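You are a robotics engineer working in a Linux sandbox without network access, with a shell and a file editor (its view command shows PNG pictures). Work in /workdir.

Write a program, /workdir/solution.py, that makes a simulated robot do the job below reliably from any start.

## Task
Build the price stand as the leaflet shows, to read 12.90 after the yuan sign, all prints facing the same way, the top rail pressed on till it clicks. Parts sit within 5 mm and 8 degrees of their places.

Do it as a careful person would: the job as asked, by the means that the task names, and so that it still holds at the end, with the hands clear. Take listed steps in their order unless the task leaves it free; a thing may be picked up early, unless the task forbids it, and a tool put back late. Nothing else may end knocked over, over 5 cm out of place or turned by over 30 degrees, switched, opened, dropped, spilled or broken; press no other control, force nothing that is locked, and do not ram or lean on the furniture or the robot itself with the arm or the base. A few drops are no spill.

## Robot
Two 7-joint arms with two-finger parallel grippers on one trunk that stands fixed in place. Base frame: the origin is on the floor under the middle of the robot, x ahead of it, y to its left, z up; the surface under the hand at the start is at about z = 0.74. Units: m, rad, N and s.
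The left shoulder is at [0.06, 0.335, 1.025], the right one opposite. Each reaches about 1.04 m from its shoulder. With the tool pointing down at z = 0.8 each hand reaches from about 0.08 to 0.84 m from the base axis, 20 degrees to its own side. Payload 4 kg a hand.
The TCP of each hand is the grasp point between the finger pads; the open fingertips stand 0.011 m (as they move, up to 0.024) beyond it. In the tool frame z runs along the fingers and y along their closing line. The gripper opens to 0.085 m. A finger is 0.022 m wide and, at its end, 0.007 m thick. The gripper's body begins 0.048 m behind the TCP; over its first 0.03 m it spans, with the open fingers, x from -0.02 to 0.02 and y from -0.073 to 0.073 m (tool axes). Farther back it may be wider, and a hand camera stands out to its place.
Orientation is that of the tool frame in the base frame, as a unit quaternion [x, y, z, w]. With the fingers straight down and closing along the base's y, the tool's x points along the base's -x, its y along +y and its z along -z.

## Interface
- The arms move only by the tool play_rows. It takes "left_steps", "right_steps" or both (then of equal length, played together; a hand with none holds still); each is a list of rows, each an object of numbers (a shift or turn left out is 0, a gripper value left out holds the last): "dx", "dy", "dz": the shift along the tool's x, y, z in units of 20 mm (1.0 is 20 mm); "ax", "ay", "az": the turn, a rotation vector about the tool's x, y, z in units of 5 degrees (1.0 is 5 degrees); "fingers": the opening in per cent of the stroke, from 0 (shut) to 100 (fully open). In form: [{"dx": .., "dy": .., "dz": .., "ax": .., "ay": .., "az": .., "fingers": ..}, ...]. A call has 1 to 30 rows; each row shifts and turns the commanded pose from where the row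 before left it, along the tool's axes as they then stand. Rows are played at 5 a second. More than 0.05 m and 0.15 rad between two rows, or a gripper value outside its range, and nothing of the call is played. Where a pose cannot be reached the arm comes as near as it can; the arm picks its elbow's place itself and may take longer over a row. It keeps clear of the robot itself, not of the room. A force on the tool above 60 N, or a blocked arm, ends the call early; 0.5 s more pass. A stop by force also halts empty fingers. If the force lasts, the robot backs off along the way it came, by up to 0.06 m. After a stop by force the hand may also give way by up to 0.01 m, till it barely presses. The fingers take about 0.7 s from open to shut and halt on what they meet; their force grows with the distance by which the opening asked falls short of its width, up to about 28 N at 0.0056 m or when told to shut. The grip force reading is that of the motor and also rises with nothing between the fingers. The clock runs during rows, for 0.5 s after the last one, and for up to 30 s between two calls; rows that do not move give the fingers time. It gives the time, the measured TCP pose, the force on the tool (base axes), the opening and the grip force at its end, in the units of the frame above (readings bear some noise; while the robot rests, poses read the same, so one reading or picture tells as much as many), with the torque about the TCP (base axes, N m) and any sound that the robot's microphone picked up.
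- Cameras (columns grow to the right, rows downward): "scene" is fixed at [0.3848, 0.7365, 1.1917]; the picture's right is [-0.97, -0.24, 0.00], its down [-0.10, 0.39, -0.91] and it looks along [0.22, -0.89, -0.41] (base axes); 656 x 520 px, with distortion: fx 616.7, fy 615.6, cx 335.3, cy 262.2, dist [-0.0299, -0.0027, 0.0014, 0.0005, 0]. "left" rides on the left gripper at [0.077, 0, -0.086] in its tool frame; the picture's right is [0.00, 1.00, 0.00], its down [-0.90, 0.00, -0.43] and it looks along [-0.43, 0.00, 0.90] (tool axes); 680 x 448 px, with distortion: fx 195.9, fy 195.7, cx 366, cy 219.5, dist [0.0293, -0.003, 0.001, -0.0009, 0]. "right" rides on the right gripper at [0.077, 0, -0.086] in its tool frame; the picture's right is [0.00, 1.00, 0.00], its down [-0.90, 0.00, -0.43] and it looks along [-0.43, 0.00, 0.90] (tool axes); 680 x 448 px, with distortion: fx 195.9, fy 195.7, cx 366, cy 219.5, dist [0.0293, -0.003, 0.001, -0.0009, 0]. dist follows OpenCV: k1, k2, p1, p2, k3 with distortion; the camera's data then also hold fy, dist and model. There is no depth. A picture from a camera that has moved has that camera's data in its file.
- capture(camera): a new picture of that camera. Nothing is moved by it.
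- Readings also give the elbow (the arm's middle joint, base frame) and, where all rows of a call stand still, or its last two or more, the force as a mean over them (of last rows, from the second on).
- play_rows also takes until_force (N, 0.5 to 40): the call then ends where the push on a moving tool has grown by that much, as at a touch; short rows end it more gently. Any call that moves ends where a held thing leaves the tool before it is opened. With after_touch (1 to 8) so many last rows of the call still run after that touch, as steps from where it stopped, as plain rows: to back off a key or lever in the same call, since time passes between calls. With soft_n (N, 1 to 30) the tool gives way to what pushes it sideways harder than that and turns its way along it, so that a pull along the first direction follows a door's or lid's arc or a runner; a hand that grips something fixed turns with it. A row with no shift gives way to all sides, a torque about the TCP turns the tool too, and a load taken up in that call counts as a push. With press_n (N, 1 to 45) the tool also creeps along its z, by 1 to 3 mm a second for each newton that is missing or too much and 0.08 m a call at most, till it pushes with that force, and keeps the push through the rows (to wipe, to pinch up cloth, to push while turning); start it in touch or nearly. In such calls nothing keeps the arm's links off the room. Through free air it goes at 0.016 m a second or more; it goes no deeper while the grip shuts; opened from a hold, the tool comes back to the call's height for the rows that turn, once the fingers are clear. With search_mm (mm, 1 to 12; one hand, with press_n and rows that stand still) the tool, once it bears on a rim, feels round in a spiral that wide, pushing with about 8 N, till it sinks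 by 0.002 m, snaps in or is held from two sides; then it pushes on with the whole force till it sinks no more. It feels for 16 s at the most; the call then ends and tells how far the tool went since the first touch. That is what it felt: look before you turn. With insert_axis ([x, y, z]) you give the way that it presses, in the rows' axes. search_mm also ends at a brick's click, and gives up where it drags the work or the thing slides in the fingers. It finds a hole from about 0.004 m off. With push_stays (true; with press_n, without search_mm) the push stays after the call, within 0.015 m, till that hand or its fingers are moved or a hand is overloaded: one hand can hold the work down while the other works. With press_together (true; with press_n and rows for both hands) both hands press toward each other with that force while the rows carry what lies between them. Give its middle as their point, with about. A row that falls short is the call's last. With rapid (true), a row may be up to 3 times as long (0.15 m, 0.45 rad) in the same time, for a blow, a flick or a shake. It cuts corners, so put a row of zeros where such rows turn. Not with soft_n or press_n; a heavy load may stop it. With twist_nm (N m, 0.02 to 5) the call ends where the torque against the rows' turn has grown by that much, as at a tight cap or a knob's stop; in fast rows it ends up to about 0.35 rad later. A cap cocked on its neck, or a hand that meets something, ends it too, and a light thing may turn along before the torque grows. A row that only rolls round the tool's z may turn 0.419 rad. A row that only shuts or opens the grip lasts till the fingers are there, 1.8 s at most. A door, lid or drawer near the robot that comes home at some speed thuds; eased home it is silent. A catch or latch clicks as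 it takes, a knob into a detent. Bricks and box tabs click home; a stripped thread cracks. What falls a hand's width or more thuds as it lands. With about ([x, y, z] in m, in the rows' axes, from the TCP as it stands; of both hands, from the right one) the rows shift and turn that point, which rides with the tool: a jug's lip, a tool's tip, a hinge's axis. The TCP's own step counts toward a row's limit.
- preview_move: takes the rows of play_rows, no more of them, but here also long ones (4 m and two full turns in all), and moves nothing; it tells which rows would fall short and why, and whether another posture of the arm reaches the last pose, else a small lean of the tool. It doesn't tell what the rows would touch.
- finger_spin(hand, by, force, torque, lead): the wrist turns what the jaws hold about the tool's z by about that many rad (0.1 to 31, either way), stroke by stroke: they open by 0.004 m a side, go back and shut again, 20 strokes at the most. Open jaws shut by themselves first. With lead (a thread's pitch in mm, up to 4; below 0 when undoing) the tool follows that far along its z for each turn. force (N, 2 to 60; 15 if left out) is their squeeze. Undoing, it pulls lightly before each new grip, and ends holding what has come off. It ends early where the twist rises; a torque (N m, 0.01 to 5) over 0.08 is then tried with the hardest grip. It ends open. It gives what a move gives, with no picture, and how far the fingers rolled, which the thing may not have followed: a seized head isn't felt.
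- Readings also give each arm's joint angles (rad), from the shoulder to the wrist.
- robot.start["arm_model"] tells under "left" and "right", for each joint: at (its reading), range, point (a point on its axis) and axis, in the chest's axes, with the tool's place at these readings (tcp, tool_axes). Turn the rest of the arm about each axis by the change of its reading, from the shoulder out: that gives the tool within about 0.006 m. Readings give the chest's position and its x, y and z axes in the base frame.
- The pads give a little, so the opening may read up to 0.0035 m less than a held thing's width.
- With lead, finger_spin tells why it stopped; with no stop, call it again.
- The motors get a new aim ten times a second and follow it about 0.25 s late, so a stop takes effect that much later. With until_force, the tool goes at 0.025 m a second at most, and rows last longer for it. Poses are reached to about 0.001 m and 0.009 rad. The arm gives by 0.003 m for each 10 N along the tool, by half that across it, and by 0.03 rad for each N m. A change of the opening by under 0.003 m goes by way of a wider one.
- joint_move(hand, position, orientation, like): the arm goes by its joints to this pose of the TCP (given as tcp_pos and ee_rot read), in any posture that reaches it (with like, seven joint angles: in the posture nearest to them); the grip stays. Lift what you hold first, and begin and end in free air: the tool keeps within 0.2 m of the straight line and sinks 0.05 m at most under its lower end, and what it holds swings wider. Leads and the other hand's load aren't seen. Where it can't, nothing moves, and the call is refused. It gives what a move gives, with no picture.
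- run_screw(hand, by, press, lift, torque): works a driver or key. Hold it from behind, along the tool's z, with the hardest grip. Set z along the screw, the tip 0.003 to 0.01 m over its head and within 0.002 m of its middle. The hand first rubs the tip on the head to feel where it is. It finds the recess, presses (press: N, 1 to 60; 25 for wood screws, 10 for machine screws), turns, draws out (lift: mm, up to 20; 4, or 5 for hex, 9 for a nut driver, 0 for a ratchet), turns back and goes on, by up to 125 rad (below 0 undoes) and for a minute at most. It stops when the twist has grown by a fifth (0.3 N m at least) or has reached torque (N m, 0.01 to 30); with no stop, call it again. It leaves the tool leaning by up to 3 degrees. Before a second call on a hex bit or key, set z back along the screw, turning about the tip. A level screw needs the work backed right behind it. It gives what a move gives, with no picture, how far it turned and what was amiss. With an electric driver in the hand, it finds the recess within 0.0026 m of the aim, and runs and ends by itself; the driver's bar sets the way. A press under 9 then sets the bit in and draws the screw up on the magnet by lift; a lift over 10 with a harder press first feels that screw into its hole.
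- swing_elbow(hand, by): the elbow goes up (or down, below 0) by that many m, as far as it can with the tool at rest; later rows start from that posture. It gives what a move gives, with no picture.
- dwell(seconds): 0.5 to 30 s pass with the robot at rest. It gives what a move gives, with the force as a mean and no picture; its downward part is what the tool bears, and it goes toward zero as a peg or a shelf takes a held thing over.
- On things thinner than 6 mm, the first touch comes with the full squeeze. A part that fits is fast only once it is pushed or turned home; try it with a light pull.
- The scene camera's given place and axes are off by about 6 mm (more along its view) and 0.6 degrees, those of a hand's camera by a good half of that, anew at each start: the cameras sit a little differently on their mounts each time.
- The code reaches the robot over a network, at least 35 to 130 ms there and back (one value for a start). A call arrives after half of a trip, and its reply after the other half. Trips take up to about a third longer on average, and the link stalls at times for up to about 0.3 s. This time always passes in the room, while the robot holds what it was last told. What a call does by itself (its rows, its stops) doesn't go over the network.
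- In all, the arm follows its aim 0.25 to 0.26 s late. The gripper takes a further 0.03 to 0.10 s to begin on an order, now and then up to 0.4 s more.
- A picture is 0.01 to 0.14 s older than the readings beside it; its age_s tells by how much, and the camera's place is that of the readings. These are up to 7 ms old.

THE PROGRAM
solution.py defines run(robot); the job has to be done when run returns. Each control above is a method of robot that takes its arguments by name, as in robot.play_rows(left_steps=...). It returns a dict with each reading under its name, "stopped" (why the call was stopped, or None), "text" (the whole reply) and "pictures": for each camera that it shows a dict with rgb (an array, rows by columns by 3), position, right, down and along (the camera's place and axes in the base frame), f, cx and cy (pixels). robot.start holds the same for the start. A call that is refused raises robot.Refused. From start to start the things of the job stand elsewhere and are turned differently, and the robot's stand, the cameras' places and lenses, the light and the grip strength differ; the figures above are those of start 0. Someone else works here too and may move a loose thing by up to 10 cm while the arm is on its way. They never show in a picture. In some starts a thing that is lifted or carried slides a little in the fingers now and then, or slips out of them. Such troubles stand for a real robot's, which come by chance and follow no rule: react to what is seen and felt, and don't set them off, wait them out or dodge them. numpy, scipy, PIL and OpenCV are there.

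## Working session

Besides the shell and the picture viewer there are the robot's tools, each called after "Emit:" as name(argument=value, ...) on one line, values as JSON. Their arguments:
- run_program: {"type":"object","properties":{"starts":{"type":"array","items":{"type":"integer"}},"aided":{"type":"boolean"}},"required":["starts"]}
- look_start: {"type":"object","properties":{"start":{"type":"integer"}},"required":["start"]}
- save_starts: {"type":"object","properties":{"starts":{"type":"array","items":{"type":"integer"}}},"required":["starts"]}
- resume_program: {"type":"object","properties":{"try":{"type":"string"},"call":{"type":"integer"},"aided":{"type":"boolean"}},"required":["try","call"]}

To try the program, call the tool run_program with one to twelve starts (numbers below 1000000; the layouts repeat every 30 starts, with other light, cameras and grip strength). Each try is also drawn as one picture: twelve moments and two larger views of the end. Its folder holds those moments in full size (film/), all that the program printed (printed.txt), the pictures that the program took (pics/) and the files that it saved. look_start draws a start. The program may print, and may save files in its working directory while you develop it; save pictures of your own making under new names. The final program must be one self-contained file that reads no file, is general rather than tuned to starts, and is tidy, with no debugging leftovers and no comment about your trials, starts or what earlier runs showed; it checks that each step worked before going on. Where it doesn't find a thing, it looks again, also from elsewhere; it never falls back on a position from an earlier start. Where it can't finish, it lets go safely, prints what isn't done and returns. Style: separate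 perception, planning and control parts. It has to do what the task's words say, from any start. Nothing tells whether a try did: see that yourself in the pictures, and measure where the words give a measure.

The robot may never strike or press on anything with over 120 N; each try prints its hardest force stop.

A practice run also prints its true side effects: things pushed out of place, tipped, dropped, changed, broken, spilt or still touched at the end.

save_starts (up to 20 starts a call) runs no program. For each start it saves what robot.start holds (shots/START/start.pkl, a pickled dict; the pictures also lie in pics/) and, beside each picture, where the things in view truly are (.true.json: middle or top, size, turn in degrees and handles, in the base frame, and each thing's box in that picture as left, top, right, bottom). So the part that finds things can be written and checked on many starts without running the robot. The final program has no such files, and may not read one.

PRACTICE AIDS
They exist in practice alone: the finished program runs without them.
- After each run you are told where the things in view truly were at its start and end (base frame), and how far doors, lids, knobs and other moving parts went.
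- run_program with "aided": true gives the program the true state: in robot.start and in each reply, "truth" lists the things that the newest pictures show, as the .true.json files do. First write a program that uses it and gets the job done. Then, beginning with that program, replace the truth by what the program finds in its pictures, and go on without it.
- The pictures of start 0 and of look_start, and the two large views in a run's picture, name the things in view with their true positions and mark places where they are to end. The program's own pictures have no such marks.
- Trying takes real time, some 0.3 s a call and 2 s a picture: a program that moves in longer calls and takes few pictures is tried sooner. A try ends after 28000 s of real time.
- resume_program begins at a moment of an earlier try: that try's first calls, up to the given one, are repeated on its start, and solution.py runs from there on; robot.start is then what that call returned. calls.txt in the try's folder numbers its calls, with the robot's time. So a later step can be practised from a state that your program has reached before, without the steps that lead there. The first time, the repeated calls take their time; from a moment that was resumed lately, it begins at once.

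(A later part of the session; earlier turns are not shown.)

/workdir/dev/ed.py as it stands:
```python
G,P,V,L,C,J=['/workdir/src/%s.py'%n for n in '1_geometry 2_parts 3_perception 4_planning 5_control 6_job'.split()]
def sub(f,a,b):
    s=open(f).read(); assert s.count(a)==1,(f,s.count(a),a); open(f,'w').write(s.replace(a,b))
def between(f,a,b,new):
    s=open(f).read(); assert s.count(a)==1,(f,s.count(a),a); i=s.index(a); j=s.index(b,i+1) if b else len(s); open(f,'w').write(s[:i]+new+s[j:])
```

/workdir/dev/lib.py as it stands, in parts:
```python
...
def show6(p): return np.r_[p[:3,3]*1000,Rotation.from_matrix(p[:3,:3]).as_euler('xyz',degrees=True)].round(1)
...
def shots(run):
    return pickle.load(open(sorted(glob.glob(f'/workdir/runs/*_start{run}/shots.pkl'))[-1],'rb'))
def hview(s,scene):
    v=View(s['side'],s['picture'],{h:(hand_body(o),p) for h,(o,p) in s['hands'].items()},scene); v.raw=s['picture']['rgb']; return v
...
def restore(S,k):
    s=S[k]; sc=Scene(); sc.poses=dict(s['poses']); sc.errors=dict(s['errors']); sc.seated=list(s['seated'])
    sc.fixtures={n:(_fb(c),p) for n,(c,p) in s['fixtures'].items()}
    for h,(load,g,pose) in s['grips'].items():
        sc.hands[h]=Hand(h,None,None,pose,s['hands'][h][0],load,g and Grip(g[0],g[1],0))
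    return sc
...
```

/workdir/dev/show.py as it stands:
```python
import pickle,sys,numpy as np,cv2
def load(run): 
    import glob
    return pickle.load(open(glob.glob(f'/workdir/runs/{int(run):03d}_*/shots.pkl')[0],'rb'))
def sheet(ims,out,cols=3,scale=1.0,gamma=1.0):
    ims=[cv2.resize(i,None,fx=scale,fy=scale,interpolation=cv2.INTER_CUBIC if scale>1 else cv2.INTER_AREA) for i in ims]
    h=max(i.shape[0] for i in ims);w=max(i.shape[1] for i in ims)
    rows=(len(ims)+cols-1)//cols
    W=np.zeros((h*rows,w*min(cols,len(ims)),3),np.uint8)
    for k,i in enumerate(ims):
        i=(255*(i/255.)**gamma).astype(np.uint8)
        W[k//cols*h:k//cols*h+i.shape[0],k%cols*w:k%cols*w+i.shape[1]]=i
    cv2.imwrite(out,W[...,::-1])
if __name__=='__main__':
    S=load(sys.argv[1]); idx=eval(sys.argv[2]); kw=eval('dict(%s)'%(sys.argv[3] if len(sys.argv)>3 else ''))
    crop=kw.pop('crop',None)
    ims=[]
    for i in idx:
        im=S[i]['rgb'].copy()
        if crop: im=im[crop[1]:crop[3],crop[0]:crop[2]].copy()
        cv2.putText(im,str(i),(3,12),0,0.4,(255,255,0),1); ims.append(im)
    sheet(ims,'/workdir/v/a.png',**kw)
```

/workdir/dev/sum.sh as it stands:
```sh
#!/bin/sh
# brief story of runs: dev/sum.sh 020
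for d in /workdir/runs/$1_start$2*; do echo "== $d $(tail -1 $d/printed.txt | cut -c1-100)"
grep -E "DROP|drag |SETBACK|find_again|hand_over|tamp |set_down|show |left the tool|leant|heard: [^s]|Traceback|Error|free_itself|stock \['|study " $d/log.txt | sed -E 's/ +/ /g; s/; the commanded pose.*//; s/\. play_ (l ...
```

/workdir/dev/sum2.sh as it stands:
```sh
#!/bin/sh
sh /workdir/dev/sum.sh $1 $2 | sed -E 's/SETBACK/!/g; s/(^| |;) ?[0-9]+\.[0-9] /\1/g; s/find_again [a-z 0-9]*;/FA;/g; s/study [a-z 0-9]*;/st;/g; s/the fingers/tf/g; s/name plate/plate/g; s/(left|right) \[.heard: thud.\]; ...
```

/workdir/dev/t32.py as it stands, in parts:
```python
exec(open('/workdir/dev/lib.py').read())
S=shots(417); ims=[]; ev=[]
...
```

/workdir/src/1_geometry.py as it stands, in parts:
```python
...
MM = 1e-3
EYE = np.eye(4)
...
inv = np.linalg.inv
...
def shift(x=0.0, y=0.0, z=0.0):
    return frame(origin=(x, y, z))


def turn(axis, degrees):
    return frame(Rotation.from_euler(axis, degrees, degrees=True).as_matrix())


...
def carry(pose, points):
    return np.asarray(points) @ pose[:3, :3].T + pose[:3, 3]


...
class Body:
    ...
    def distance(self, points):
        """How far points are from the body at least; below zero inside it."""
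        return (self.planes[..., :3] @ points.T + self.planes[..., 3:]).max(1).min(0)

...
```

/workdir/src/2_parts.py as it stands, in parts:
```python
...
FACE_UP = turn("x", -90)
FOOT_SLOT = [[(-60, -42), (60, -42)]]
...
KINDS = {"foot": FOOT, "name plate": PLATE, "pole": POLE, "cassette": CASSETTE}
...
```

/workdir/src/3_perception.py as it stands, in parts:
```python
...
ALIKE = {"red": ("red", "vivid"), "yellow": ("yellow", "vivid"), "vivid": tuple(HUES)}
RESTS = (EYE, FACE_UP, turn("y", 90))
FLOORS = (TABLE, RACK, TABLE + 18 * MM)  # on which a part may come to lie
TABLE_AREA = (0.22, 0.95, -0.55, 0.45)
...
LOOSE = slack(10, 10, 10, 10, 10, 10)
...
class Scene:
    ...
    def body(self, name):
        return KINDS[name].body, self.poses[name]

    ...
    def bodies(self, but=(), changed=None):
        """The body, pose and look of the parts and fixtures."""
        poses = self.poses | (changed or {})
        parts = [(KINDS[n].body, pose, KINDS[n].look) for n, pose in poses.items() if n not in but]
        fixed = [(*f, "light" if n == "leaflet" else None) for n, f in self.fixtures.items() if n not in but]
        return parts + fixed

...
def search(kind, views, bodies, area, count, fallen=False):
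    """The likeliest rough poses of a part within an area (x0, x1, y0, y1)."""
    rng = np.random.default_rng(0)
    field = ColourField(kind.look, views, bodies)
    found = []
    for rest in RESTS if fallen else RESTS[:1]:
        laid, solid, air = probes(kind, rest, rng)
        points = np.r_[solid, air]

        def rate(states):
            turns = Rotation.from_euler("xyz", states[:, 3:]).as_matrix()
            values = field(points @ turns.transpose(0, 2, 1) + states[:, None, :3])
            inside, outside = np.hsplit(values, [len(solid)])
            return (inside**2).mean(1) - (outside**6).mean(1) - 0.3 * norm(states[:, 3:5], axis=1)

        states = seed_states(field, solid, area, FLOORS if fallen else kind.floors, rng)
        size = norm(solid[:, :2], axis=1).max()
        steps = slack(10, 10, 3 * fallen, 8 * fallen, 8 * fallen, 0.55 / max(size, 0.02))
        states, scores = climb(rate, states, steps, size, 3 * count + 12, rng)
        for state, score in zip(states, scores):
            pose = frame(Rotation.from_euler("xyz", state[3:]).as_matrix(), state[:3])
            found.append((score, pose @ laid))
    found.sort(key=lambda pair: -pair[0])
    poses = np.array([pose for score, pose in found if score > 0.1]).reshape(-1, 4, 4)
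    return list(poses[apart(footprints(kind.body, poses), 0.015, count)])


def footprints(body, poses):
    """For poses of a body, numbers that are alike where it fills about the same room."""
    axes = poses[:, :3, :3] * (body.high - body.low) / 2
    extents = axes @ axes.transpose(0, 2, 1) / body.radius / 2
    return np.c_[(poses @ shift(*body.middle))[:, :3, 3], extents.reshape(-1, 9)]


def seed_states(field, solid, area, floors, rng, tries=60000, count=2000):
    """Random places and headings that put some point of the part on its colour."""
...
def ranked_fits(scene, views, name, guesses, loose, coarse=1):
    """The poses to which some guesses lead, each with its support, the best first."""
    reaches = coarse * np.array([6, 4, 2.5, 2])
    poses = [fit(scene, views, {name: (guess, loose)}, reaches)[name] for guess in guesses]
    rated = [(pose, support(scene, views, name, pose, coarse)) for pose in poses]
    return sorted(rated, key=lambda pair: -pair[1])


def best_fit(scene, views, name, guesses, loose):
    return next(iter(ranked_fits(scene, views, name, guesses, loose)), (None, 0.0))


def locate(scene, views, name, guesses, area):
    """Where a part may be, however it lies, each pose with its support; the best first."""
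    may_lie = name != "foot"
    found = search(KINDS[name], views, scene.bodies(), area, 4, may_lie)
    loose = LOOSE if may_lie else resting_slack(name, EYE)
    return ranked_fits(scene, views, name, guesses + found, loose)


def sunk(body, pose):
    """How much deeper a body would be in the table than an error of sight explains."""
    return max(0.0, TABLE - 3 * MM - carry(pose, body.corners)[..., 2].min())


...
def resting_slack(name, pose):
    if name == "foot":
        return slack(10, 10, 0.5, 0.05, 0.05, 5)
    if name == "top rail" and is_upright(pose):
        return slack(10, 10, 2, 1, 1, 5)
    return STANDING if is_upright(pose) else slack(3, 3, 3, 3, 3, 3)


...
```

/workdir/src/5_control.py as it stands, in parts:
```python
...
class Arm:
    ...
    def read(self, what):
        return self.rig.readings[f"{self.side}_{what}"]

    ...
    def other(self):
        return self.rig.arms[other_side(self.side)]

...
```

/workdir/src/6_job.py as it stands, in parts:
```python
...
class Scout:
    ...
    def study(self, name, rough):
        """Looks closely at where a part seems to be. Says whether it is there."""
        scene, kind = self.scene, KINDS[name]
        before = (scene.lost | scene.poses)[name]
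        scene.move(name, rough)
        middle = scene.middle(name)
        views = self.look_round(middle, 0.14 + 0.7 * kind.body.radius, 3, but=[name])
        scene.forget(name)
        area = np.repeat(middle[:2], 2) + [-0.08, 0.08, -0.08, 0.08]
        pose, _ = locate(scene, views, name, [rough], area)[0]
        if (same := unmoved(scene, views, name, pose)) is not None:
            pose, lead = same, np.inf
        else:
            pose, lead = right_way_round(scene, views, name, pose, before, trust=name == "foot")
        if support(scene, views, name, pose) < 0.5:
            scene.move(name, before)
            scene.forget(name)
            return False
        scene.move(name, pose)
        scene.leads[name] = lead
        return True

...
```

```bash
cd /workdir; cat src/2_parts.py
```

```text
# ======================================================================================
# The parts and the hands
#
# A part's axes: x to the reader's right, y to the back, z up; the origin is under its middle.
# ======================================================================================

TABLE = 0.74
RACK = TABLE + 6 * MM
STROKE = 85 * MM
SIDE = {"left": 1, "right": -1}
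MOUNT = shift(0.077, 0, -0.086) @ turn("y", -25.47) @ turn("z", 90)


def finger_reach(opening):
    """How far the fingertips stand beyond the TCP."""
    return (11 + 13.3 * np.sqrt(max(0.0, 1 - (opening / STROKE) ** 2))) * MM


def hand_body(opening):
    return _hand_body(round(opening / MM))


@lru_cache(None)
def _hand_body(opening):
    half, tip = opening / 2, finger_reach(opening * MM) / MM
    solids = [
        box(-38, 38, -38, 38, -140, -62),
        box(40, 100, -25, 25, -125, -70),
        box(-60, -38, -15, 15, -150, -100),
        box(-48, 80, -48, 48, -200, -140),
        box(-48, 48, -48, 48, -330, -200),
    ]
    finger = [
        (11, half, half + 7.5, tip - 12, tip),
        (11, half, half + 14, tip - 38, tip - 12),
        (20, half, half + 30, tip - 58, tip - 36),
        (20, min(half, 15), half + 45, tip - 75, tip - 50),
        (20, 15, 64 + half / 4, -100, tip - 75),
    ]
    for (x, y0, y1, z0, z1), side in itertools.product(finger, (1, -1)):
        solids.append(box(-x, x, side * y0, side * y1, z0, z1))
    return Body(solids, spacing=6 * MM)


@dataclass(frozen=True, eq=False)
class Grip:
    pose: np.ndarray  # of the tool, in the part's axes
    width: float
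    cost: float
    seats: bool = True  # whether the part can be put in its seat with it
    shallow: bool = False  # whether the fingertips have to go down to what the part lies on


def grips(tips, toward, closing, width, lean=0, cost=0.0, **traits):
    """The two grips with the fingertips at a point of the part (mm), which differ in the
    camera's side. The fingers point toward a direction, leant round the closing axis."""
    z = Rotation.from_rotvec(closing * np.radians(lean)).apply(toward)
    back = shift(z=-finger_reach(width * MM))
    poses = [frame(np.c_[np.cross(y, z), y, z], np.array(tips) * MM) for y in (closing, -closing)]
    return [Grip(pose @ back, width * MM, cost, **traits) for pose in poses]


def pinches(handle, closings, cost=0.0):
    """Makeshift grips on a box (mm) of a part that lies anyhow: from all sides, at several
    places and with several leans."""
    low, high = np.reshape(handle, (3, 2)).T
    middle, size, found = (low + high) / 2, high - low, []
    for closing, toward in itertools.product(closings, (X, Y, Z, -X, -Y, -Z)):
        along = np.cross(closing, toward)
        if not along.any():
            continue
        deep, scope = size @ abs(toward), max(size @ abs(along) / 2 - 9, 0)
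        offsets = np.linspace(-scope, scope, 2 * min(round(scope / 14), 3) + 1) if scope > 7 else [0]
        for offset, lean in itertools.product(offsets, (0, 20, -20, 40, -40)):
            depth = min(deep - 0.7, 19) - 11 * np.sin(np.radians(abs(lean)))
            tips = middle + along * offset + toward * (depth - deep / 2)
            price = cost + 1 + abs(lean) / 25 + abs(offset) / 40
            traits = {"seats": False, "shallow": deep < 8}
            found += grips(tips, toward, closing, size @ closing, lean, price, **traits)
    return found


class Print:
    """Pen strokes (mm) on a face, whose normal is the -y of its pose."""

    def __init__(self, face, area, strokes, pen, look, contrast):
        x0, x1, z0, z1 = area
        step = pen / 3
        grid = np.mgrid[x0:x1:step, z0:z1:step].reshape(2, -1).T
        away = np.full(len(grid), np.inf)
        for stroke in map(np.array, strokes):
            for a, b in zip(stroke, stroke[1:]):
                share = np.clip((grid - a) @ (b - a) / dot(b - a, b - a), 0, 1)
                away = np.minimum(away, norm(grid - a - share[:, None] * (b - a), axis=1))
        self.ink = contrast * np.clip(1.25 - 1.5 * away / pen, 0, 1)
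        self.points = carry(face, np.insert(grid, 1, 0, axis=1) * MM)
        self.normal, self.look = -face[:3, 1], look


def arc(x, z, wide, high, start=0, end=360):
    angles = np.radians(np.linspace(start, end, 13))
    return list(zip(x + wide * np.cos(angles), z + high * np.sin(angles)))


FIGURES = {
    "yuan": [[(-7.5, 12), (0, -1), (7.5, 12)], [(0, -1), (0, -11)]]
    + [[(-6.5, z), (6.5, z)] for z in (-1.2, -6.8)],
    "0": [arc(0, 0, 6.5, 11)],
    "1": [[(-6, 7), (1.2, 11.5), (1.2, -10.7)], [(-6, -10.7), (7.5, -10.7)]],
    "2": [arc(-3, 5.5, 6.2, 5.5, 165, -35) + [(-9.5, -10.7), (4.5, -10.7)], [(11, -13), (13, -13)]],
    "5": [[(6, 11), (-5.3, 11), (-6, 1)], arc(0, -4, 6.8, 7, 140, -160)],
    "7": [[(-6.5, 11), (7, 11), (0, -1), (-2.5, -11.5)]],
    "9": [arc(0, 4, 6.5, 7), arc(0, 0, 6.8, 11, 20, -145)],
}


def tile_prints(figure):
    """The large figure on a tile's front and the small one on its back."""
    large = FIGURES[figure]
    small = [np.array(stroke) * 0.33 for stroke in large]
    front = shift(0, -2.5 * MM, 31.5 * MM)
    back = shift(0, 2.5 * MM, 31 * MM) @ turn("z", 180)
    return (
        Print(front, (-14, 14.5, -14, 15), large, 4.0, "light", -0.6),
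        Print(back, (-13, 13, -14, 14), small, 2.4, "light", -0.2),
    )


def cassette_body():
    solids = [
        box(-12.5, 12.5, -12.5, 12.5, 0, 29),
        box(-98.3, 98.3, -6.3, 7, 29, 36.5),
        box(-98.3, 98.3, 3.3, 7, 36.5, 78.5),
        box(-108.4, -98.3, -6.3, 6.3, 29, 99),
        box(98.3, 108.4, -6.3, 6.3, 29, 99),
    ]
    for x in (-60, -20, 20, 60):
        solids.append(box(x - 5, x + 5, -6.3, -3.3, 36.5, 78.5))
        solids.append(box(x - 1.5, x + 1.5, -3.3, 3.3, 36.5, 78.5))
    return Body(solids)


def star_body():
    def rim(step, share):
        angle = step * np.pi / 14
        return share * 50 * np.cos(angle), 46 + share * 31 * np.sin(angle)

    points = [[(0, 46), rim(k - 1, 0.82), rim(k, 1), rim(k + 1, 0.82)] for k in range(0, 28, 2)]
    return Body([prism(point, -2, 2) for point in points] + [box(-15, 15, -2, 2, 0, 27)])


@dataclass(frozen=True, eq=False)
class Kind:
    body: Body
    look: str
    grips: list
    prints: tuple = ()
    twins: tuple = (EYE,)  # turns that leave the part the same
    floors: tuple = (RACK,)  # on which it may stand at first
    bevel: float = 0.5 * MM
    depth: float = 0.0  # how far it goes into its seat
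    push: float = 5.0  # the force that seats it
    waist: float = None  # the height of the middle of its bulk, if not that of the whole


def turned_over(height):
    """No turn, and the half turns round each axis through the point at some height."""
    return (EYE, *(about(height * Z, turn(axis, 180)) for axis in "zyx"))


FACE_UP = turn("x", -90)
FOOT_SLOT = [[(-60, -42), (60, -42)]]
FOOT_SOCKET = [[(-5, 12), (-5, 7), (5, 7), (5, 17), (-5, 17), (-5, 12), (5, 12)]]

FOOT = Kind(
    body=Body(
        [
            box(-90, 90, -60, 60, 0, 18),
            box(-14, 14, -2, 26, 18, 52),
            box(-66, 66, -48.5, -35.5, 18, 26),
        ]
    ),
    look="dark",
    grips=[
        grip
        for closing, lean in itertools.product((X, Y), (0, 15, -15, 30, -30))
        for grip in grips((0, 12, 23 + abs(lean) / 6), -Z, closing, 28, lean, abs(lean) / 30)
    ],
    prints=(
        Print(shift(z=24 * MM) @ FACE_UP, (-55, 55, -58, -20), FOOT_SLOT, 10, "dark", 0.1),
        Print(shift(z=52 * MM) @ FACE_UP, (-12, 12.1, 0, 24.1), FOOT_SOCKET, 5, "dark", 0.2),
    ),
    floors=(TABLE,),
    bevel=2.7 * MM,
)
PLATE = Kind(
    body=Body([box(-60, 60, -2, 2, 0, 36)]),
    look="light",
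    grips=[grip for x in (0, -25, 25) for grip in grips((x, 0, 15), -Z, Y, 4, cost=abs(x) / 25)]
    + pinches((-60, 60, -2, 2, 0, 36), (Y, Z)),
    prints=(Print(shift(y=-2 * MM), (-54, 54, 10, 28), [[(-47, 18), (-24, 18)]], 16, "red", 0.3),),
    depth=8 * MM,
)
POLE = Kind(
    body=Body([box(-8, 8, -8, 8, 0, 85)]),
    look="light",
    grips=grips((0, 0, 50), -Z, Y, 16)
    + grips((0, 0, 66), -Z, Y, 16, cost=1)
    + grips((0, -1, 58), -Z, X, 16, lean=45, cost=1)
    + pinches((-8, 8, -8, 8, 0, 85), (X,)),
    twins=tuple(end @ turn("z", 90 * k) for end in turned_over(42.5 * MM)[::2] for k in range(4)),
    depth=34 * MM,
    push=10.0,
)
CASSETTE = Kind(
    body=cassette_body(),
    look="red",
    grips=grips((0, 5.2, 46), -Z, Y, 3.7)
    + grips((0, -9, 42), -Z, X, 50, lean=15, cost=1)
    + grips((0, -8, 45), -Z, X, 50, lean=25, cost=1.5)
    + grips((0, 1.5, 52), Y, X, 50, seats=False)
    + pinches((-12.5, 12.5, -12.5, 12.5, 0, 29), (X, Y))
    + pinches((-55, 55, -6.3, 7, 29, 78.5), (Z,), cost=1),
    prints=(
        Print(
            shift(y=-5 * MM),
            (-90, 90, 42, 74),
            [[(x, 36), (x, 80)] for x in (-60, -20, 20, 60)],
            pen=10,
            look="light",
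            contrast=0.1,
        ),
    ),
    floors=(RACK + MM,),
    depth=28.5 * MM,
    push=10.0,
    waist=54 * MM,
)
RAIL = Kind(
    body=Body([box(-112, 112, -10, 10, 0, 11.5), box(-19, 19, -5.5, 5.5, 11.5, 24)]),
    look="red",
    grips=grips((0, 0, 2), -Z, Y, 20)
    + grips((0, 1, 17), -Z, X, 38, lean=25, cost=1)
    + grips((0, 1, 20), -Z, X, 38, lean=45, cost=1.5)
    + pinches((-70, 70, -10, 10, 0, 11.5), (Y, Z)),
    twins=(EYE, turn("z", 180)),
    floors=(TABLE, RACK),
    depth=7.5 * MM,
    push=15.0,
    waist=5.75 * MM,
)
STAR = Kind(
    body=star_body(),
    look="vivid",
    grips=grips((0, 0, 44), -Z, Y, 4)
    + pinches((-15, 15, -2, 2, 0, 16), (X,))
    + pinches((-38, 38, -2, 2, 0, 70), (Y,), cost=0.5),
    prints=(Print(shift(y=-2 * MM), (-48, 49, 12, 76), [arc(0, 46, 31, 19)], 12, "red", 0.6),),
    depth=12 * MM,
    waist=46 * MM,
)
TILE = Kind(
    body=Body([box(-18, 18, -2.5, 2.5, 0, 62)]),
    look="yellow",
    grips=grips((0, 0, 45), -Z, Y, 5)
    + grips((-2, 0, 48), -Z, Y, 5, lean=20, cost=0.5)
    + grips((2, 0, 48), -Z, Y, 5, lean=-20, cost=0.5)
    + pinches((-18, 18, -2.5, 2.5, 0, 62), (X, Y, Z)),
    depth=42 * MM,
)

PRICE = ("yuan", "1", "2", "9", "0")
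TILES = {f"tile {figure}": replace(TILE, prints=tile_prints(figure)) for figure in FIGURES}
KINDS = {"foot": FOOT, "name plate": PLATE, "pole": POLE, "cassette": CASSETTE}
KINDS |= {"top rail": RAIL, "star": STAR, **TILES}

# The leaflet's steps: each part, the part that takes it, and its seat in that part's axes.
SEATS = {
    "name plate": ("foot", shift(0, -42 * MM, 18 * MM)),
    "pole": ("foot", shift(0, 12 * MM, 18 * MM)),
    "cassette": ("pole", shift(z=56.5 * MM)),
    **{
        f"tile {figure}": ("cassette", shift(40 * MM * slot, 0, 36.5 * MM))
        for slot, figure in enumerate(PRICE, -2)
    },
    "top rail": ("cassette", shift(z=91.5 * MM)),
    "star": ("top rail", shift(z=12 * MM)),
}

# The holders in which parts stand on the racks, in the part's axes.
HOLDERS = {
    "name plate": Body([box(-64, 64, -6, 6, 0, 9)]),
    "pole": Body([box(-12, 12, -12, 12, 0, 26)]),
    "star": Body([box(-19, 19, -6, 6, 0, 13)]),
    **dict.fromkeys(TILES, Body([box(-22, 22, -6.5, 6.5, 0, 13)])),
}


def leaflet_body(right, left):
    """The leaning leaflet, in axes whose y runs along its lower edge."""
    return Body([box(15 * k - 10, 200, right, left, -5, 30 * (k + 1)) for k in range(11)], 10 * MM)


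def bench_fixtures(cassette, tiles):
    """The racks and what else stands round them, from where the cassette and tiles stand."""
    bench = shift(*cassette[:2, 3], TABLE)
    places = np.array([carry(inv(bench), tile[:3, 3]) for tile in tiles]) / MM
    (near, right, _), (far, left, _) = places.min(0), places.max(0)
    shapes = {
        "left rack": [box(-216, 31, -114, 111, -5, 6)],
        "right rack": [box(near - 27, far + 28, right - 46, left + 33, -5, 6)],
        "peg": [box(-8, 8, -8, 8, 0, 34)],
        "neighbours": [box(-200, 400, 180, 700, -5, 6), box(-190, 400, 195, 700, 0, 100)],
        "wall": [box(-700, 500, -1000, -835, -5, 900)],
    }
    return {name: (Body(solids, spacing=10 * MM), bench) for name, solids in shapes.items()}
```

```bash
cd /workdir; cat > dev/t33.py <<'E'
exec(open('/workdir/dev/lib.py').read())
S=shots(417)
sc=restore(S,24); V=[hview(S[k],sc) for k in (22,23,24)]
print(list(sc.poses))
area=np.repeat([.5,.09],2)+[-.3,.3,-.3,.3]
t=time.time()
found=search(KINDS['pole'],V,sc.bodies(),area,10,True)
print(time.time()-t)
for p in found:
    q,s=best_fit(sc,V,'pole',[p],LOOSE); print(show6(p@shift(*KINDS['pole'].body.middle)),show6(q@shift(*KINDS['pole'].body.middle)),round(s,2))
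E
OMP_NUM_THREADS=1 python3 dev/t33.py; sh dev/sum2.sh 023 417 200 | head -60
```

```text
['cassette', 'tile yuan', 'tile 0', 'tile 1', 'tile 2', 'tile 5', 'tile 7', 'tile 9', 'star', 'top rail', 'name plate', 'foot']
1.781625747680664
[642.8 322.2 762.8 130.4  87.6 129.9] [641.6 316.1 764.2 -82.8  83.5 -83.3] 0.28
[646.4 337.  753.7 112.1  89.5 103.2] [632.8 315.6 778.   89.3  65.3  89. ] 0.42
[ 628.1  326.9  755.8 -142.8   82.    32.9] [ 621.1  313.1  773.5 -174.8   76.5   -0.5] 0.17
[ 748.3  346.9  747.6    2.2   71.1 -116.6] [ 747.1  349.9  747.9    6.9   74.1 -106. ] 0.17
[619.2 318.5 765.8 -89.7   1.2 -92.6] [618.5 315.6 778.  -90.   24.7 -90. ] 0.4
[ 653.   328.7  749.  -114.5   87.9   81.6] [ 658.2  332.   749.8 -117.4   83.7   74.8] 0.06
[629.1 342.4 752.5  90.5  87.6  92. ] [607.9 315.7 777.9  89.   65.4  88.7] 0.36
[ 630.9  343.2  753.4  162.    65.5 -147.6] [ 628.9  350.5  748.8  161.    76.2 -139.8] 0.08
[780.9 359.  748.7 -89.6   0.2  97.7] [781.8 372.4 744.6 -88.5   5.7  98.9] 0.14
[747.9 335.8 747.9 -81.8  -1.2 174.5] [751.3 345.8 744.9 -78.6   2.3 174.5] 0.13
== 023_start417 The price stand is built.
st;DROP pole 4 11;!fell;FA;st;st;st;st;st;! the pole isn't to be seen;FA;st;st;st;drag pole;! there is no free grip on the pole;FA;st;drag pole;! there is no free grip on the pole;FA;st;st;st;DROP til
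```

```bash
cd /workdir; cat src/1_geometry.py; sed -n 1,120p src/4_planning.py
```

```text
"""Builds the price stand: foot, name plate, pole, cassette, five tiles, top rail, star.

The file has five parts: geometry, a description of the parts and the hands, perception,
planning and control. The job itself, which ties them together, comes last.
"""

import itertools
from contextlib import suppress
from dataclasses import dataclass, replace
from functools import cached_property, lru_cache

import cv2
import numpy as np
from scipy.optimize import linear_sum_assignment
from scipy.spatial.transform import Rotation

# ======================================================================================
# Geometry
# ======================================================================================

MM = 1e-3
EYE = np.eye(4)
X, Y, Z = np.eye(3)
inv = np.linalg.inv
norm = np.linalg.norm


def frame(rotation=np.eye(3), origin=(0, 0, 0)):
    pose = np.eye(4)
    pose[:3, :3], pose[:3, 3] = rotation, origin
    return pose


def shift(x=0.0, y=0.0, z=0.0):
    return frame(origin=(x, y, z))


def turn(axis, degrees):
    return frame(Rotation.from_euler(axis, degrees, degrees=True).as_matrix())


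def twist(step):
    """The pose that a shift (3 numbers) and a rotation vector (3 more) stand for."""
    return frame(Rotation.from_rotvec(step[3:]).as_matrix(), step[:3])


def untwist(pose):
    return np.r_[pose[:3, 3], Rotation.from_matrix(pose[:3, :3]).as_rotvec()]


def about(point, pose):
    """The same motion as pose, but round a point instead of the origin."""
    return shift(*point) @ pose @ shift(*-np.asarray(point))


def carry(pose, points):
    return np.asarray(points) @ pose[:3, :3].T + pose[:3, 3]


def gap(a, b):
    """Distance (m) and angle (degrees) between two poses."""
    step = untwist(inv(a) @ b)
    return norm(step[:3]), np.degrees(norm(step[3:]))


def heading(vector):
    return np.degrees(np.arctan2(vector[1], vector[0]))


def compass(degrees):
    return np.array([np.cos(np.radians(degrees)), np.sin(np.radians(degrees)), 0.0])


def wrap(degrees):
    return (degrees + 180) % 360 - 180


def unit(vector):
    return vector / (np.sqrt(dot(vector, vector))[..., None] + 1e-12)


def dot(a, b):
    return np.einsum("...i,...i", a, b)


def spread(rows, count):
    """At most count of the rows, evenly picked."""
    return rows[np.linspace(0, len(rows) - 1, min(count, len(rows))).astype(int)]


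def pointing_down(point, yaw, pitch=0.0):
    """A tool pose whose camera heads along yaw and whose fingers lean that way by pitch."""
    return shift(*point) @ turn("z", yaw) @ turn("y", 180 - pitch)


def nearest_rotation(axes):
    left, _, right = np.linalg.svd(np.transpose(axes))
    return left @ right


class Chain:
    """An arm's joints, after the robot's own description of them."""

    ELBOW, WRIST = 3, 5

    def __init__(self, model, chest):
        self.zero, self.limits = np.array(model["at"]), np.array(model["range"]).T
        self.axes = unit(np.array(model["axis"]) @ chest[:3, :3].T)
        self.points = carry(chest, model["point"])
        self.tool = chest @ frame(nearest_rotation(model["tool_axes"]), model["tcp"])

    def forward(self, angles):
        """The tool's pose, and the places and the axes of the joints."""
        turns = Rotation.from_rotvec(self.axes * (angles - self.zero)[:, None]).as_matrix()
        pose, joints = EYE, []
        for point, axis, turned in zip(self.points, self.axes, turns):
            joints.append((carry(pose, point), pose[:3, :3] @ axis))
            pose = pose @ frame(turned, point - turned @ point)
        return pose @ self.tool, *np.swapaxes(joints, 0, 1)

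    def trace(self, angles, poses):
        """Yields the joints' angles and places as the tool follows a row of poses with the
        least motion of the joints."""
        for goal in poses:
            tool, places, axes = self.forward(angles)
            slope = np.c_[np.cross(axes, tool[:3, 3] - places), axes]
            way = np.r_[(goal - tool)[:3, 3], np.cross(tool[:3, :3].T, goal[:3, :3].T).sum(0) / 2]
            angles = angles + slope @ np.linalg.solve(slope.T @ slope + 1e-5 * np.eye(6), way)
            yield angles, places


def prism(corners, y0, y1):
    """The 8 corners (m) of a convex quadrilateral in x and z (mm), drawn out along y."""
    return np.array([[x, y, z] for y in (y0, y1) for x, z in corners]) * MM


def box(x0, x1, y0, y1, z0, z1):
    return prism([(x0, z0), (x1, z0), (x1, z1), (x0, z1)], y0, y1)


def first_hit(planes, origin, rays):
    """For each ray, the multiple of it at which it first enters one of some convex solids."""
    slope = planes[..., :3] @ rays.T + 1e-12
    steps = -(planes[..., :3] @ origin + planes[..., 3])[..., None] / slope
    enter = np.where(slope < 0, steps, -np.inf).max(1)
    leave = np.where(slope > 0, steps, np.inf).min(1)
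    return np.where((enter < leave) & (enter > 0), enter, np.inf).min(0)


class Body:
    """A rigid shape made of convex solids, with points along its outer edges."""

    FACES = np.array(
        [(0, 1, 2, 3), (4, 5, 6, 7), (0, 1, 5, 4), (1, 2, 6, 5), (2, 3, 7, 6), (3, 0, 4, 7)]
    )

    def __init__(self, solids, spacing=2.5 * MM):
        self.corners = np.array(solids)
        a, b, c, _ = self.corners[:, self.FACES].transpose(2, 0, 1, 3)
        normals = unit(np.cross(b - a, c - a) / MM**2)
        normals *= np.sign(dot(normals, a - self.corners.mean(1, keepdims=True)))[..., None]
        self.planes = np.concatenate([normals, -dot(normals, a)[..., None]], axis=2)
        self.low, self.high = self.corners.min((0, 1)), self.corners.max((0, 1))
        self.middle, self.radius = (self.low + self.high) / 2, norm(self.high - self.low) / 2
        self._sample_edges(normals, spacing)

    def _sample_edges(self, normals, spacing):
        """Sets points on the edges, the edges' directions and their two faces' normals."""
        rows = []
        for i, j in itertools.combinations(range(6), 2):
            shared = np.intersect1d(self.FACES[i], self.FACES[j])
            for corners, faces in zip(self.corners, normals) if len(shared) else ():
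                a, b = corners[shared]
                count = int(np.ceil(norm(b - a) / spacing))
                for share in (np.arange(count) + 0.5) / count:
                    rows.append((a + share * (b - a), unit(b - a), faces[i], faces[j]))
        points, _, one, two = np.array(rows).transpose(1, 0, 2)
        outer = np.ones(len(points), bool)
        for way in (one - two, two - one, one + two):
            outer &= self.distance(points + 0.1 * MM * way) > 0
        self.points, self.along, self.one, self.two = np.array(rows)[outer].transpose(1, 0, 2)

    def distance(self, points):
        """How far points are from the body at least; below zero inside it."""
        return (self.planes[..., :3] @ points.T + self.planes[..., 3:]).max(1).min(0)

    @cached_property
    def skin(self):
        return np.r_[self.points, self.corners.reshape(-1, 3)]

    @cached_property
    def lattices(self):
        """For each solid, points along its edges and diagonals."""
        i, j = np.triu_indices(8, 1)
        a, b = self.corners[:, i], self.corners[:, j]
        return np.concatenate([self.corners, (2 * a + b) / 3, (a + 2 * b) / 3], axis=1)

    def planes_at(self, pose):
        return self.planes @ inv(pose)


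def clearance(a, pose_a, b, pose_b, enough=0.04):
    """The gap between two bodies, as far as it is less than enough."""
    least = enough
    for one, two, relative in ((a, b, inv(pose_b) @ pose_a), (b, a, inv(pose_a) @ pose_b)):
        if norm(carry(relative, one.middle) - two.middle) > one.radius + two.radius + enough:
            break
        points = carry(relative, one.skin)
        points = points[((points > two.low - enough) & (points < two.high + enough)).all(1)]
        if len(points):
            least = min(least, two.distance(points).min())
    return least


# ======================================================================================
# Planning
#
# Chooses grips, viewpoints, routes and free places from the scene alone; moves nothing.
# ======================================================================================

SHOULDER = np.array([0.06, 0.335, 1.025])
UPPER_ARM, FOREARM, WRIST_TO_TCP = 0.4208, 0.3143, 0.3095
APPROACH = 40 * MM  # from how far back a hand comes in to a grip
HOVER = 25 * MM  # how high a part first hangs over the mouth of its seat
WORK_ROOM = Body([box(-190, 190, -68, 92, 0, 900), box(-110, 110, -122, 0, 0, 900)], 50 * MM)


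def elbow_and_wrist(side, poses):
    """Their places, seen from the shoulder, for tool poses with the elbow at its highest."""
    wrist = poses[..., :3, 3] - WRIST_TO_TCP * poses[..., :3, 2] - SHOULDER * [1, SIDE[side], 1]
    distance, ahead = norm(wrist, axis=-1, keepdims=True), unit(wrist)
    along = np.minimum((UPPER_ARM**2 - FOREARM**2 + distance**2) / (2 * distance), UPPER_ARM)
    upward = unit(Z - ahead * ahead[..., 2:])
    return along * ahead + np.sqrt(UPPER_ARM**2 - along**2) * upward, wrist


def posture(side, poses):
    """For tool poses with the elbow up: the wrist's distance, its bend and its roll."""
    elbow, wrist = elbow_and_wrist(side, poses)
    forearm, hinge = unit(wrist - elbow), unit(np.cross(Z, wrist))
    axis = np.cross(forearm, poses[..., :3, 2])
    bend = np.arctan2(norm(axis, axis=-1), dot(forearm, poses[..., :3, 2]))
    bend = np.where(dot(unit(axis), hinge) > -0.2, bend, -bend)
    roll = np.arctan2(-SIDE[side] * dot(axis, poses[..., :3, 0]), -dot(axis, poses[..., :3, 1]))
    return norm(wrist, axis=-1), np.degrees(bend), np.degrees(roll)


def strain(side, poses):
    """A cost for tool poses that grows toward the arm's limits and is infinite beyond."""
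    poses = np.asarray(poses)
    distance, bend, roll = posture(side, poses)
    wrist = elbow_and_wrist(side, poses)[1]
    shares = np.array(
        [
            (distance - 0.68) / 0.047,
            (0.36 - distance) / 0.06,
            (bend - 100) / 13,
            (45 - bend) / 20,
            (abs(roll) - 125) / 35,
            (0.24 - wrist[..., 0]) / 0.08,
            (-0.04 - wrist[..., 1]) / 0.1 * (side == "right"),
        ]
    ).clip(0)
    return np.where(shares.max(0) > 1, np.inf, (shares**2).sum(0))


def coordinates(poses):
    """Tool poses as place, lean from straight down (2 numbers) and yaw."""
    z = poses[..., :3, 2]
    lean = unit(np.cross(-Z, z)) * np.arccos(np.clip(-z[..., 2:], -1, 1))
    upright = Rotation.from_rotvec(-lean).as_matrix() @ poses[..., :3, :3]
    yaw = np.arctan2(-upright[..., 1, :1], -upright[..., 0, :1])
    return np.concatenate([poses[..., :3, 3], lean[..., :2], yaw], -1)


def poses_at(values):
    """The inverse of coordinates, for rows of them."""
    lean = Rotation.from_rotvec(np.pad(values[:, 3:5], [(0, 0), (0, 1)]))
    turns = lean * Rotation.from_rotvec(values[:, 5:] * Z) * Rotation.from_rotvec(np.pi * Y)
    poses = np.tile(EYE, (len(values), 1, 1))
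    poses[:, :3, :3], poses[:, :3, 3] = turns.as_matrix(), values[:, :3]
    return poses


def attitudes(leans):
    """Tool poses at the origin, with these leans toward all sides and with all yaws."""
    rounds = range(0, 360, 30)
    rows = [
        (0, 0, 0, *lean * compass(way)[:2], yaw)
        for lean in leans
        for way in (rounds if lean else [0])
        for yaw in rounds
    ]
    return poses_at(np.radians(rows))


def lean_of(pose):
    return np.degrees(np.arccos(np.clip(-pose[..., 2, 2], -1, 1)))


def other_side(side):
    return "right" if side == "left" else "left"


def hand_bodies(hand, pose):
    """The bodies that move with a hand, were it at this pose."""
    bodies = [(hand_body(hand.opening), pose)]
    return bodies + [(KINDS[hand.load].body, pose @ inv(hand.grip.pose))] if hand.load else bodies


def room(bodies, others):
    """The least gap between two lists of bodies with their poses."""
    return min((clearance(*a[:2], *b[:2]) for a in bodies for b in others), default=0.04)


def are_apart(bodies, others, least):
    """Whether two lists of bodies with their poses leave at least some gap."""
    enough = max(least, 0) + MM
    return all(clearance(*a[:2], *b[:2], enough) > least for a in bodies for b in others)


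def apart_from_other_hand(scene, hand, poses):
    other = scene.hands[other_side(hand.side)]
    bodies = hand_bodies(other, other.pose)
    least = min(0.025, room(hand_bodies(hand, hand.pose), bodies) - 3 * MM)
    return all(are_apart(hand_bodies(hand, pose), bodies, least) for pose in poses)


class Relief:
    """The heights of all that stands on the table, widened by a margin."""

    CORNER, CELL, SIZE = np.array([0.0, -1.0]), 5 * MM, np.array([260, 400])

    def __init__(self, bodies, floor=TABLE, margin=15 * MM):
```

```bash
cd /workdir; cat > /tmp/e.py <<'E'
exec(open('/workdir/dev/ed.py').read())
sub(V,'''RESTS = (EYE, FACE_UP, turn("y", 90))
''','')
sub(V,'''    for rest in RESTS if fallen else RESTS[:1]:''','''    for rest in kind.rests if fallen else [EYE]:''')
sub(V,'''        states = seed_states(field, solid, area, FLOORS if fallen else kind.floors, rng)
''','''        states = seed_states(field, solid, area, FLOORS if fallen else kind.floors, rng)
        if fallen:
            states = states[is_vacant(bodies, states[:, :3] + solid.mean(0) * Z)]
''')
sub(V,'''def footprints(body, poses):''','''def is_vacant(bodies, points):
    """For each point, whether it isn't well inside one of some bodies."""
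    depths = [body.distance(carry(inv(pose), points)) for body, pose, _ in bodies]
    return np.min(depths, axis=0) > -3 * MM


def footprints(body, poses):''')
sub(V,'''    may_lie = name != "foot"
    found = search(KINDS[name], views, scene.bodies(), area, 4, may_lie)
    loose = LOOSE if may_lie else resting_slack(name, EYE)
    return ranked_fits(scene, views, name, guesses + found, loose)
''','''    kind, bodies = KINDS[name], scene.bodies()
    if name == "foot":
        guesses = guesses + search(kind, views, bodies, area, 4)
        return ranked_fits(scene, views, name, guesses, resting_slack(name, EYE))
    guesses = guesses + search(kind, views, bodies, area, 5, fallen=True)
    return [
        (pose, share)
        for pose, share in ranked_fits(scene, views, name, guesses, LOOSE)
        if sunk(kind.body, pose) < 3 * MM and is_vacant(bodies, carry(pose, [kind.body.middle]))[0]
    ]
''')
sub(P,'''    waist: float = None  # the height of the middle of its bulk, if not that of the whole
''','''    waist: float = None  # the height of the middle of its bulk, if not that of the whole
    rests: tuple = (EYE, FACE_UP, turn("y", 90))  # how it may be turned after a fall
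''')
sub(P,'''@dataclass(frozen=True, eq=False)
class Kind:''','''FACE_UP = turn("x", -90)


@dataclass(frozen=True, eq=False)
class Kind:''')
sub(P,'''FACE_UP = turn("x", -90)
FOOT_SLOT''','''FOOT_SLOT''')
sub(P,'''    waist=46 * MM,
''','''    waist=46 * MM,
    rests=(FACE_UP, *(turn("y", roll) for roll in range(0, 181, 30))),
''')
sub(J,'''        pose, _ = locate(scene, views, name, [rough], area)[0]
''','''        pose, _ = next(iter(locate(scene, views, name, [rough], area)), (rough, 0))
''')
E
python3 /tmp/e.py; cat > dev/t33.py <<'E'
exec(open('/workdir/dev/lib.py').read())
def test(run,ks,name,c,h):
    S=shots(run)
    sc=restore(S,ks[-1]); V=[hview(S[k],sc) for k in ks]; sc.poses.pop(name,None)
    area=np.repeat(c,2)+[-h,h,-h,h]
    t=time.time()
    found=locate(sc,V,name,[],area)
    print(run,name,round(time.time()-t,1))
    for q,s in found: print('  ',show6(q@shift(*KINDS[name].body.middle)),round(s,2))
test(417,(22,23,24),'pole',[.5,.09],.3)
test(393,(26,27,28),'name plate',[.473,.109],.08)
E
OMP_NUM_THREADS=1 python3 dev/t33.py; sh dev/sum2.sh 023 393 2000 | head -60;  grep -n "DROP star" -A40 runs/023_start393/log.txt | cut -c1-170 | head -70
```

```text
417 pole 1.4
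   [631.2 315.6 777.9  90.9  65.1  90.9] 0.42
   [635.8 316.3 776.4 -85.3 -24.9  90. ] 0.37
   [643.2 314.8 778.2 -89.6 -20.1  90.1] 0.34
   [671.4 330.3 768.7 -74.4 -30.1 103.9] 0.17
   [ 622.7  312.   772.5 -154.3   80.7 -151.5] 0.14
393 name plate 1.4
   [ 479.3  129.8  755.    -0.4   -1.1 -103.4] 0.54
   [473.   24.9 765.3  -0.1  -2.1  99.5] 0.13
   [470.9  -9.4 774.1   9.3   6.7 -71.2] 0.09
   [371.9  40.3 800.8 118.3  80.2 -41.3] 0.07
== 023_start393 Stopped (star: the star isn't to be seen). Not done: star.
set_down right ;st;FA;left  the held thing left the tool;st;DROP plate 4 9;!fell;FA;st;drag plate;! there is no free grip on the plate;FA;st;DROP pole 1 6;!fell;FA;st;DROP cassette 8 11;!fell;FA;st;drag cassette;FA;st;hand_over right;DROP star 8 12;!fell;FA;st;st;st;! the star isn't to be seen;FA;st;st;st;st;! the star isn't to be seen;FA;st;st;st;st;st;drag star;! there is no free grip on the star;FA;st;st;! the star isn't to be seen;FA;st;st;! the star isn't to be seen;FA;st;st;! the star isn't to be seen;FA;st;st;st;! the star isn't to be seen;FA;st;st;! the star isn't to be seen;! star: the star isn't to be seen;
379: 835.8      DROP star 8 12 (509.1 -85.9 998.6|-179.7 0.1 75.4)
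380- 839.3      . play_ right {} [509.2 -83.8 995.8] 0.016 [0.3, 0.4, -0.5]  ['heard: thud']
381- 840.4      . play_ right {} [509.4 -83.9 996.4] 0.0002 [-0.2, -0.4, 0.6]  []
382- 840.4      go FAILED right (455.4 -27.3 1023.1|-179.9 -0.0 71.4) at (509.4 -83.9 996.4|-179.6 0.1 75.6) [0.48, 0.529, -0.035, 1.311, 0.016, 1.307, 0.805]
383- 840.4      SETBACK the star left the fingers
384- 842.0    find_again  star
385- 844.1      go right [ 640. -211.  908.   -0.    0. -120.] j67 [70. 50.] ey -0.2676
386- 846.8      go right [ 423. -211.  908.   -0.   -0.  -60.] j67 [49. 94.] ey -0.3162
387- 849.5      go right [599.  16. 911.  -8. -13. -30.] j67 [ 69. 100.] ey -0.1595
388- 849.5      study  star (808.8 -204.9 795.8|-97.2 58.5 -12.0)
389- 854.4        go right [ 714. -213.  860.   -0.    0.  -90.] j67 [77. 77.] ey -0.2903
390- 858.3        go right [ 760. -277.  830.   13.   -8.  180.] j67 [63. 10.] ey -0.3302
391- 860.8        go right [ 717.  -93.  832.  -13.   -8. -150.] j67 [76.  5.] ey -0.1388
392- 860.8        way round star [138, 139, 140] (814.6 -116.1 801.8|94.3 56.7 -0.2) lead 0.0 sup 0.26
393- 860.8      survey  False
394- 867.6        go right [ 360. -370. 1000.   -0.   -0.  -90.] j67 [64. 97.] ey -0.3343
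395- 876.2        go left [500. 200. 950.   8. -29.  15.] j67 [34. 97.] ey 0.298
396- 878.0        go left [630. 170. 950.   5. -19.  15.] j67 [ 52. 123.] ey 0.2965
397- 881.6        go left [600. 120. 950.   0.  -0.  90.] j67 [74. 65.] ey 0.2561
398- 885.1        go left [520. 200. 950.  -0. -10. 180.] j67 [ 49. -13.] ey 0.2633
399- 889.6        go left [470.  80. 950. -25.   0.  90.] j67 [48. 83.] ey 0.3319
400- 892.6        go left [ 360.  370. 1000.    0.   -0.   90.] j67 [64. 98.] ey 0.3415
401- 896.4        go right [ 500. -200.  950.   -8.  -29.  -15.] j67 [33. 99.] ey -0.2915
402- 898.1        go right [ 630. -170.  950.   -5.  -19.  -15.] j67 [ 50. 127.] ey -0.28
403- 901.7        go right [ 600. -120.  950.   -0.   -0.  -90.] j67 [74. 67.] ey -0.2378
404- 905.4        go right [ 520. -200.  950.    0.  -10. -180.] j67 [50. -9.] ey -0.2483
405- 910.1        go right [470. -80. 950.  25.   0. -90.] j67 [50. 87.] ey -0.3147
406- 910.1      study  star (459.9 -406.0 744.5|-0.2 -6.4 -97.7)
407- 919.6        go right [ 569. -393.  849.   -0.   -0.  -60.] j67 [ 52. 125.] ey -0.3798
408- 922.2        go right [ 399. -471.  870.  -15.   -0.  -60.] j67 [ 36. 115.] ey -0.3446
409- 930.8        . swing right {} [ 392.6 -463.3  869. ] 0.0 [-0.1, -0.1, 0.3] [0.283, -0.3313, 1.3803] []
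410- 930.8        go right [ 392. -464.  870.    0.   15.  150.] j67 [60. -0.] ey -0.3313
411- 930.8        way round star [151, 152, 153] (462.6 -389.2 748.6|0.1 11.7 -103.8) lead 0.0 sup 0.26
412- 930.8      study  star (451.9 -448.9 776.8|-2.5 80.7 77.4)
413- 935.8        go right [ 468. -304.  850.    0.    0.  150.] j67 [ 43. -18.] ey -0.2659
414- 939.8        go right [ 396. -343.  870.   15.   -0.   60.] j67 [ 52. -70.] ey -0.2903
415- 944.6        . swing right {} [ 568.4 -418.8  850.5] 0.0 [-0.6, 0.2, 0.4] [0.3331, -0.3224, 1.3418] []
416- 944.6        go right [ 567. -421.  850.    0.   -0.   60.] j67 [ 54. -96.] ey -0.3224
417- 944.6        way round star [154, 155, 156] (451.7 -447.2 777.8|-7.9 -79.3 -92.7) lead 0.1 sup 0.21
418- 944.6      survey  True
419- 955.8        go right [ 360. -370. 1000.   -0.   -0.  -90.] j67 [64. 96.] ey -0.3419
```

```bash
cd /workdir; cat > /tmp/e.py <<'E'
exec(open('/workdir/dev/ed.py').read())
sub(V,'''        if fallen:
            states = states[is_vacant(bodies, states[:, :3] + solid.mean(0) * Z)]
''','')
sub(V,'''def is_vacant(bodies, points):
    """For each point, whether it isn't well inside one of some bodies."""
    depths = [body.distance(carry(inv(pose), points)) for body, pose, _ in bodies]
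    return np.min(depths, axis=0) > -3 * MM


''','')
between(V,'''    guesses = guesses + search(kind, views, bodies, area, 5, fallen=True)''','''def sunk(body, pose):''','''    mimics = [(*scene.fixtures[thing], kind.look) for thing in ("leaflet", "neighbours")]
    guesses = guesses + search(kind, views, bodies + mimics, area, 5, fallen=True)
    fits = ranked_fits(scene, views, name, guesses, LOOSE)
    return [(pose, share) for pose, share in fits if has_room(kind.body, pose, bodies)]


def has_room(body, pose, others):
    """Whether a body at a pose is out of the table, and its middle out of other bodies."""
    middle = carry(pose, [body.middle])
    depth = -min(other.distance(carry(inv(place), middle))[0] for other, place, _ in others)
    return max(depth, sunk(body, pose)) < 3 * MM


''')
E
python3 /tmp/e.py; grep -n "def locate" -A32 src/3_perception.py; cat >> dev/t33.py <<'E'
test(393,(138-3,138-2,138-1),'star',[.509,-.086],.3)
test(393,(151,152,153),'star',[.46,-.406],.08)
test(393,range(141,151),'star',[.55,-.1],.4)
E
OMP_NUM_THREADS=1 python3 dev/t33.py; cat dev/vw.py
```

```text
495:def locate(scene, views, name, guesses, area):
496-    """Where a part may be, however it lies, each pose with its support; the best first."""
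497-    kind, bodies = KINDS[name], scene.bodies()
498-    if name == "foot":
499-        guesses = guesses + search(kind, views, bodies, area, 4)
500-        return ranked_fits(scene, views, name, guesses, resting_slack(name, EYE))
501-    mimics = [(*scene.fixtures[thing], kind.look) for thing in ("leaflet", "neighbours")]
502-    guesses = guesses + search(kind, views, bodies + mimics, area, 5, fallen=True)
503-    fits = ranked_fits(scene, views, name, guesses, LOOSE)
504-    return [(pose, share) for pose, share in fits if has_room(kind.body, pose, bodies)]
505-
506-
507-def has_room(body, pose, others):
508-    """Whether a body at a pose is out of the table, and its middle out of other bodies."""
509-    middle = carry(pose, [body.middle])
510-    depth = -min(other.distance(carry(inv(place), middle))[0] for other, place, _ in others)
511-    return max(depth, sunk(body, pose)) < 3 * MM
512-
513-
514-def sunk(body, pose):
515-    """How much deeper a body would be in the table than an error of sight explains."""
516-    return max(0.0, TABLE - 3 * MM - carry(pose, body.corners)[..., 2].min())
517-
518-
519-def right_way_round(scene, views, name, pose, before=EYE, trust=0.0, upright=False):
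520-    """Of a pose and its half turns, the one that the outline and the print speak for, and
521-    its lead over the next. With some trust, the part is still turned as it was before."""
522-    kind, rated = KINDS[name], []
523-    for flip in turned_over(kind.waist or kind.body.middle[2])[: 2 if upright or name == "foot" else 4]:
524-        if not any(np.allclose(flip, seen @ twin) for _, _, seen in rated for twin in kind.twins):
525-            turned, share = best_fit(scene, views, name, [pose @ flip], resting_slack(name, pose))
526-            score = 10 * share + print_match(scene, views, kind, turned, name)
527-            score += trust * (gap(before, turned)[1] < 60) - sunk(kind.body, turned) / (2 * MM)
417 pole 1.7
   [634.2 316.  777.4 -89.6  65.4  90.4] 0.41
   [620.3 316.9 763.7 -89.9  86.4 -89.9] 0.27
   [629.6 316.1 764.4 -90.4   5.8  89.8] 0.26
   [635.6 315.2 775.4 -83.5 -14.2  91.2] 0.2
   [665.4 326.  771.1 -57.9  64.4 140.8] 0.19
393 name plate 1.7
   [ 479.3  129.8  755.    -0.4   -1.1 -103.4] 0.54
   [473.   24.9 765.3  -0.1  -2.1  99.5] 0.13
   [470.9  -9.4 774.1   9.3   6.7 -71.2] 0.09
   [371.9  40.3 800.8 118.3  80.2 -41.3] 0.07
393 star 3.7
   [ 461.1 -400.4  785.  -178.8   -1.    83.1] 0.75
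   [ 463.2 -384.6  784.1   -1.9   61.   -97.9] 0.69
   [ 465.4 -361.8  780.1   -1.2   29.3  -97.5] 0.62
   [ 464.7 -370.6  791.9  178.2   57.8  -98.2] 0.59
   [ 467.4 -348.7  799.4  179.2   -0.3  -96.7] 0.59
393 star 4.0
   [ 458.6 -407.2  782.2   -2.2   60.7 -105.4] 0.31
   [ 457.8 -418.2  793.6  174.8   62.9 -104.4] 0.29
   [ 451.9 -423.9  786.3 -175.3   30.4 -104.4] 0.28
   [ 457.7 -414.8  783.5    2.6   57.7   80.4] 0.25
   [ 461.  -402.6  793.1 -179.1   58.6   82.5] 0.25
393 star 8.7
   [ 454.4 -421.9  788.7  179.9   46.3 -104.1] 0.63
   [ 454.1 -418.7  778.1  178.3    5.2   76.8] 0.33
   [ 456.8 -411.2  780.6  179.5   -5.2 -104.2] 0.3
   [ 457.5 -411.2  787.2 -179.7   59.2   77.6] 0.29
   [ 459.8 -397.9  783.7  179.7   -1.2 -111.9] 0.26
# usage: vw.py start:name:k,k,k ...   (k = shot index; pose from the next shot that has it)
exec(open('/workdir/dev/lib.py').read())
ims=[]
for a in sys.argv[1:]:
    st,n,ks=a.split(':'); n=n.replace('_',' '); S=shots(st); ks=[int(k) for k in ks.split(',')]
    kp=[k for k in range(max(ks)+1,len(S)) if n in S[k]['poses']]; kp=kp[0] if kp else max(ks)
    for k in ks:
        sc=restore(S,k); p=S[k]['poses'].get(n) if S[k]['grips'][S[k]['side']][0]==n or any(g[0]==n for g in S[k]['grips'].values()) else S[kp]['poses'].get(n)
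        v=hview(S[k],sc); m=carry(p,KINDS[n].body.middle); d=norm(v.pose[:3,3]-m); half=int(min(150,max(45,1.3*196*KINDS[n].body.radius/d)))
        im=cv2.resize(crop(v,{n:p},m,half,3),(330,330),interpolation=cv2.INTER_AREA); cv2.putText(im,'%s %d'%(st,k),(3,14),0,.5,(0,0,255)); ims.append(im)
sheet(ims,'/workdir/v/a.png',5,1)
```

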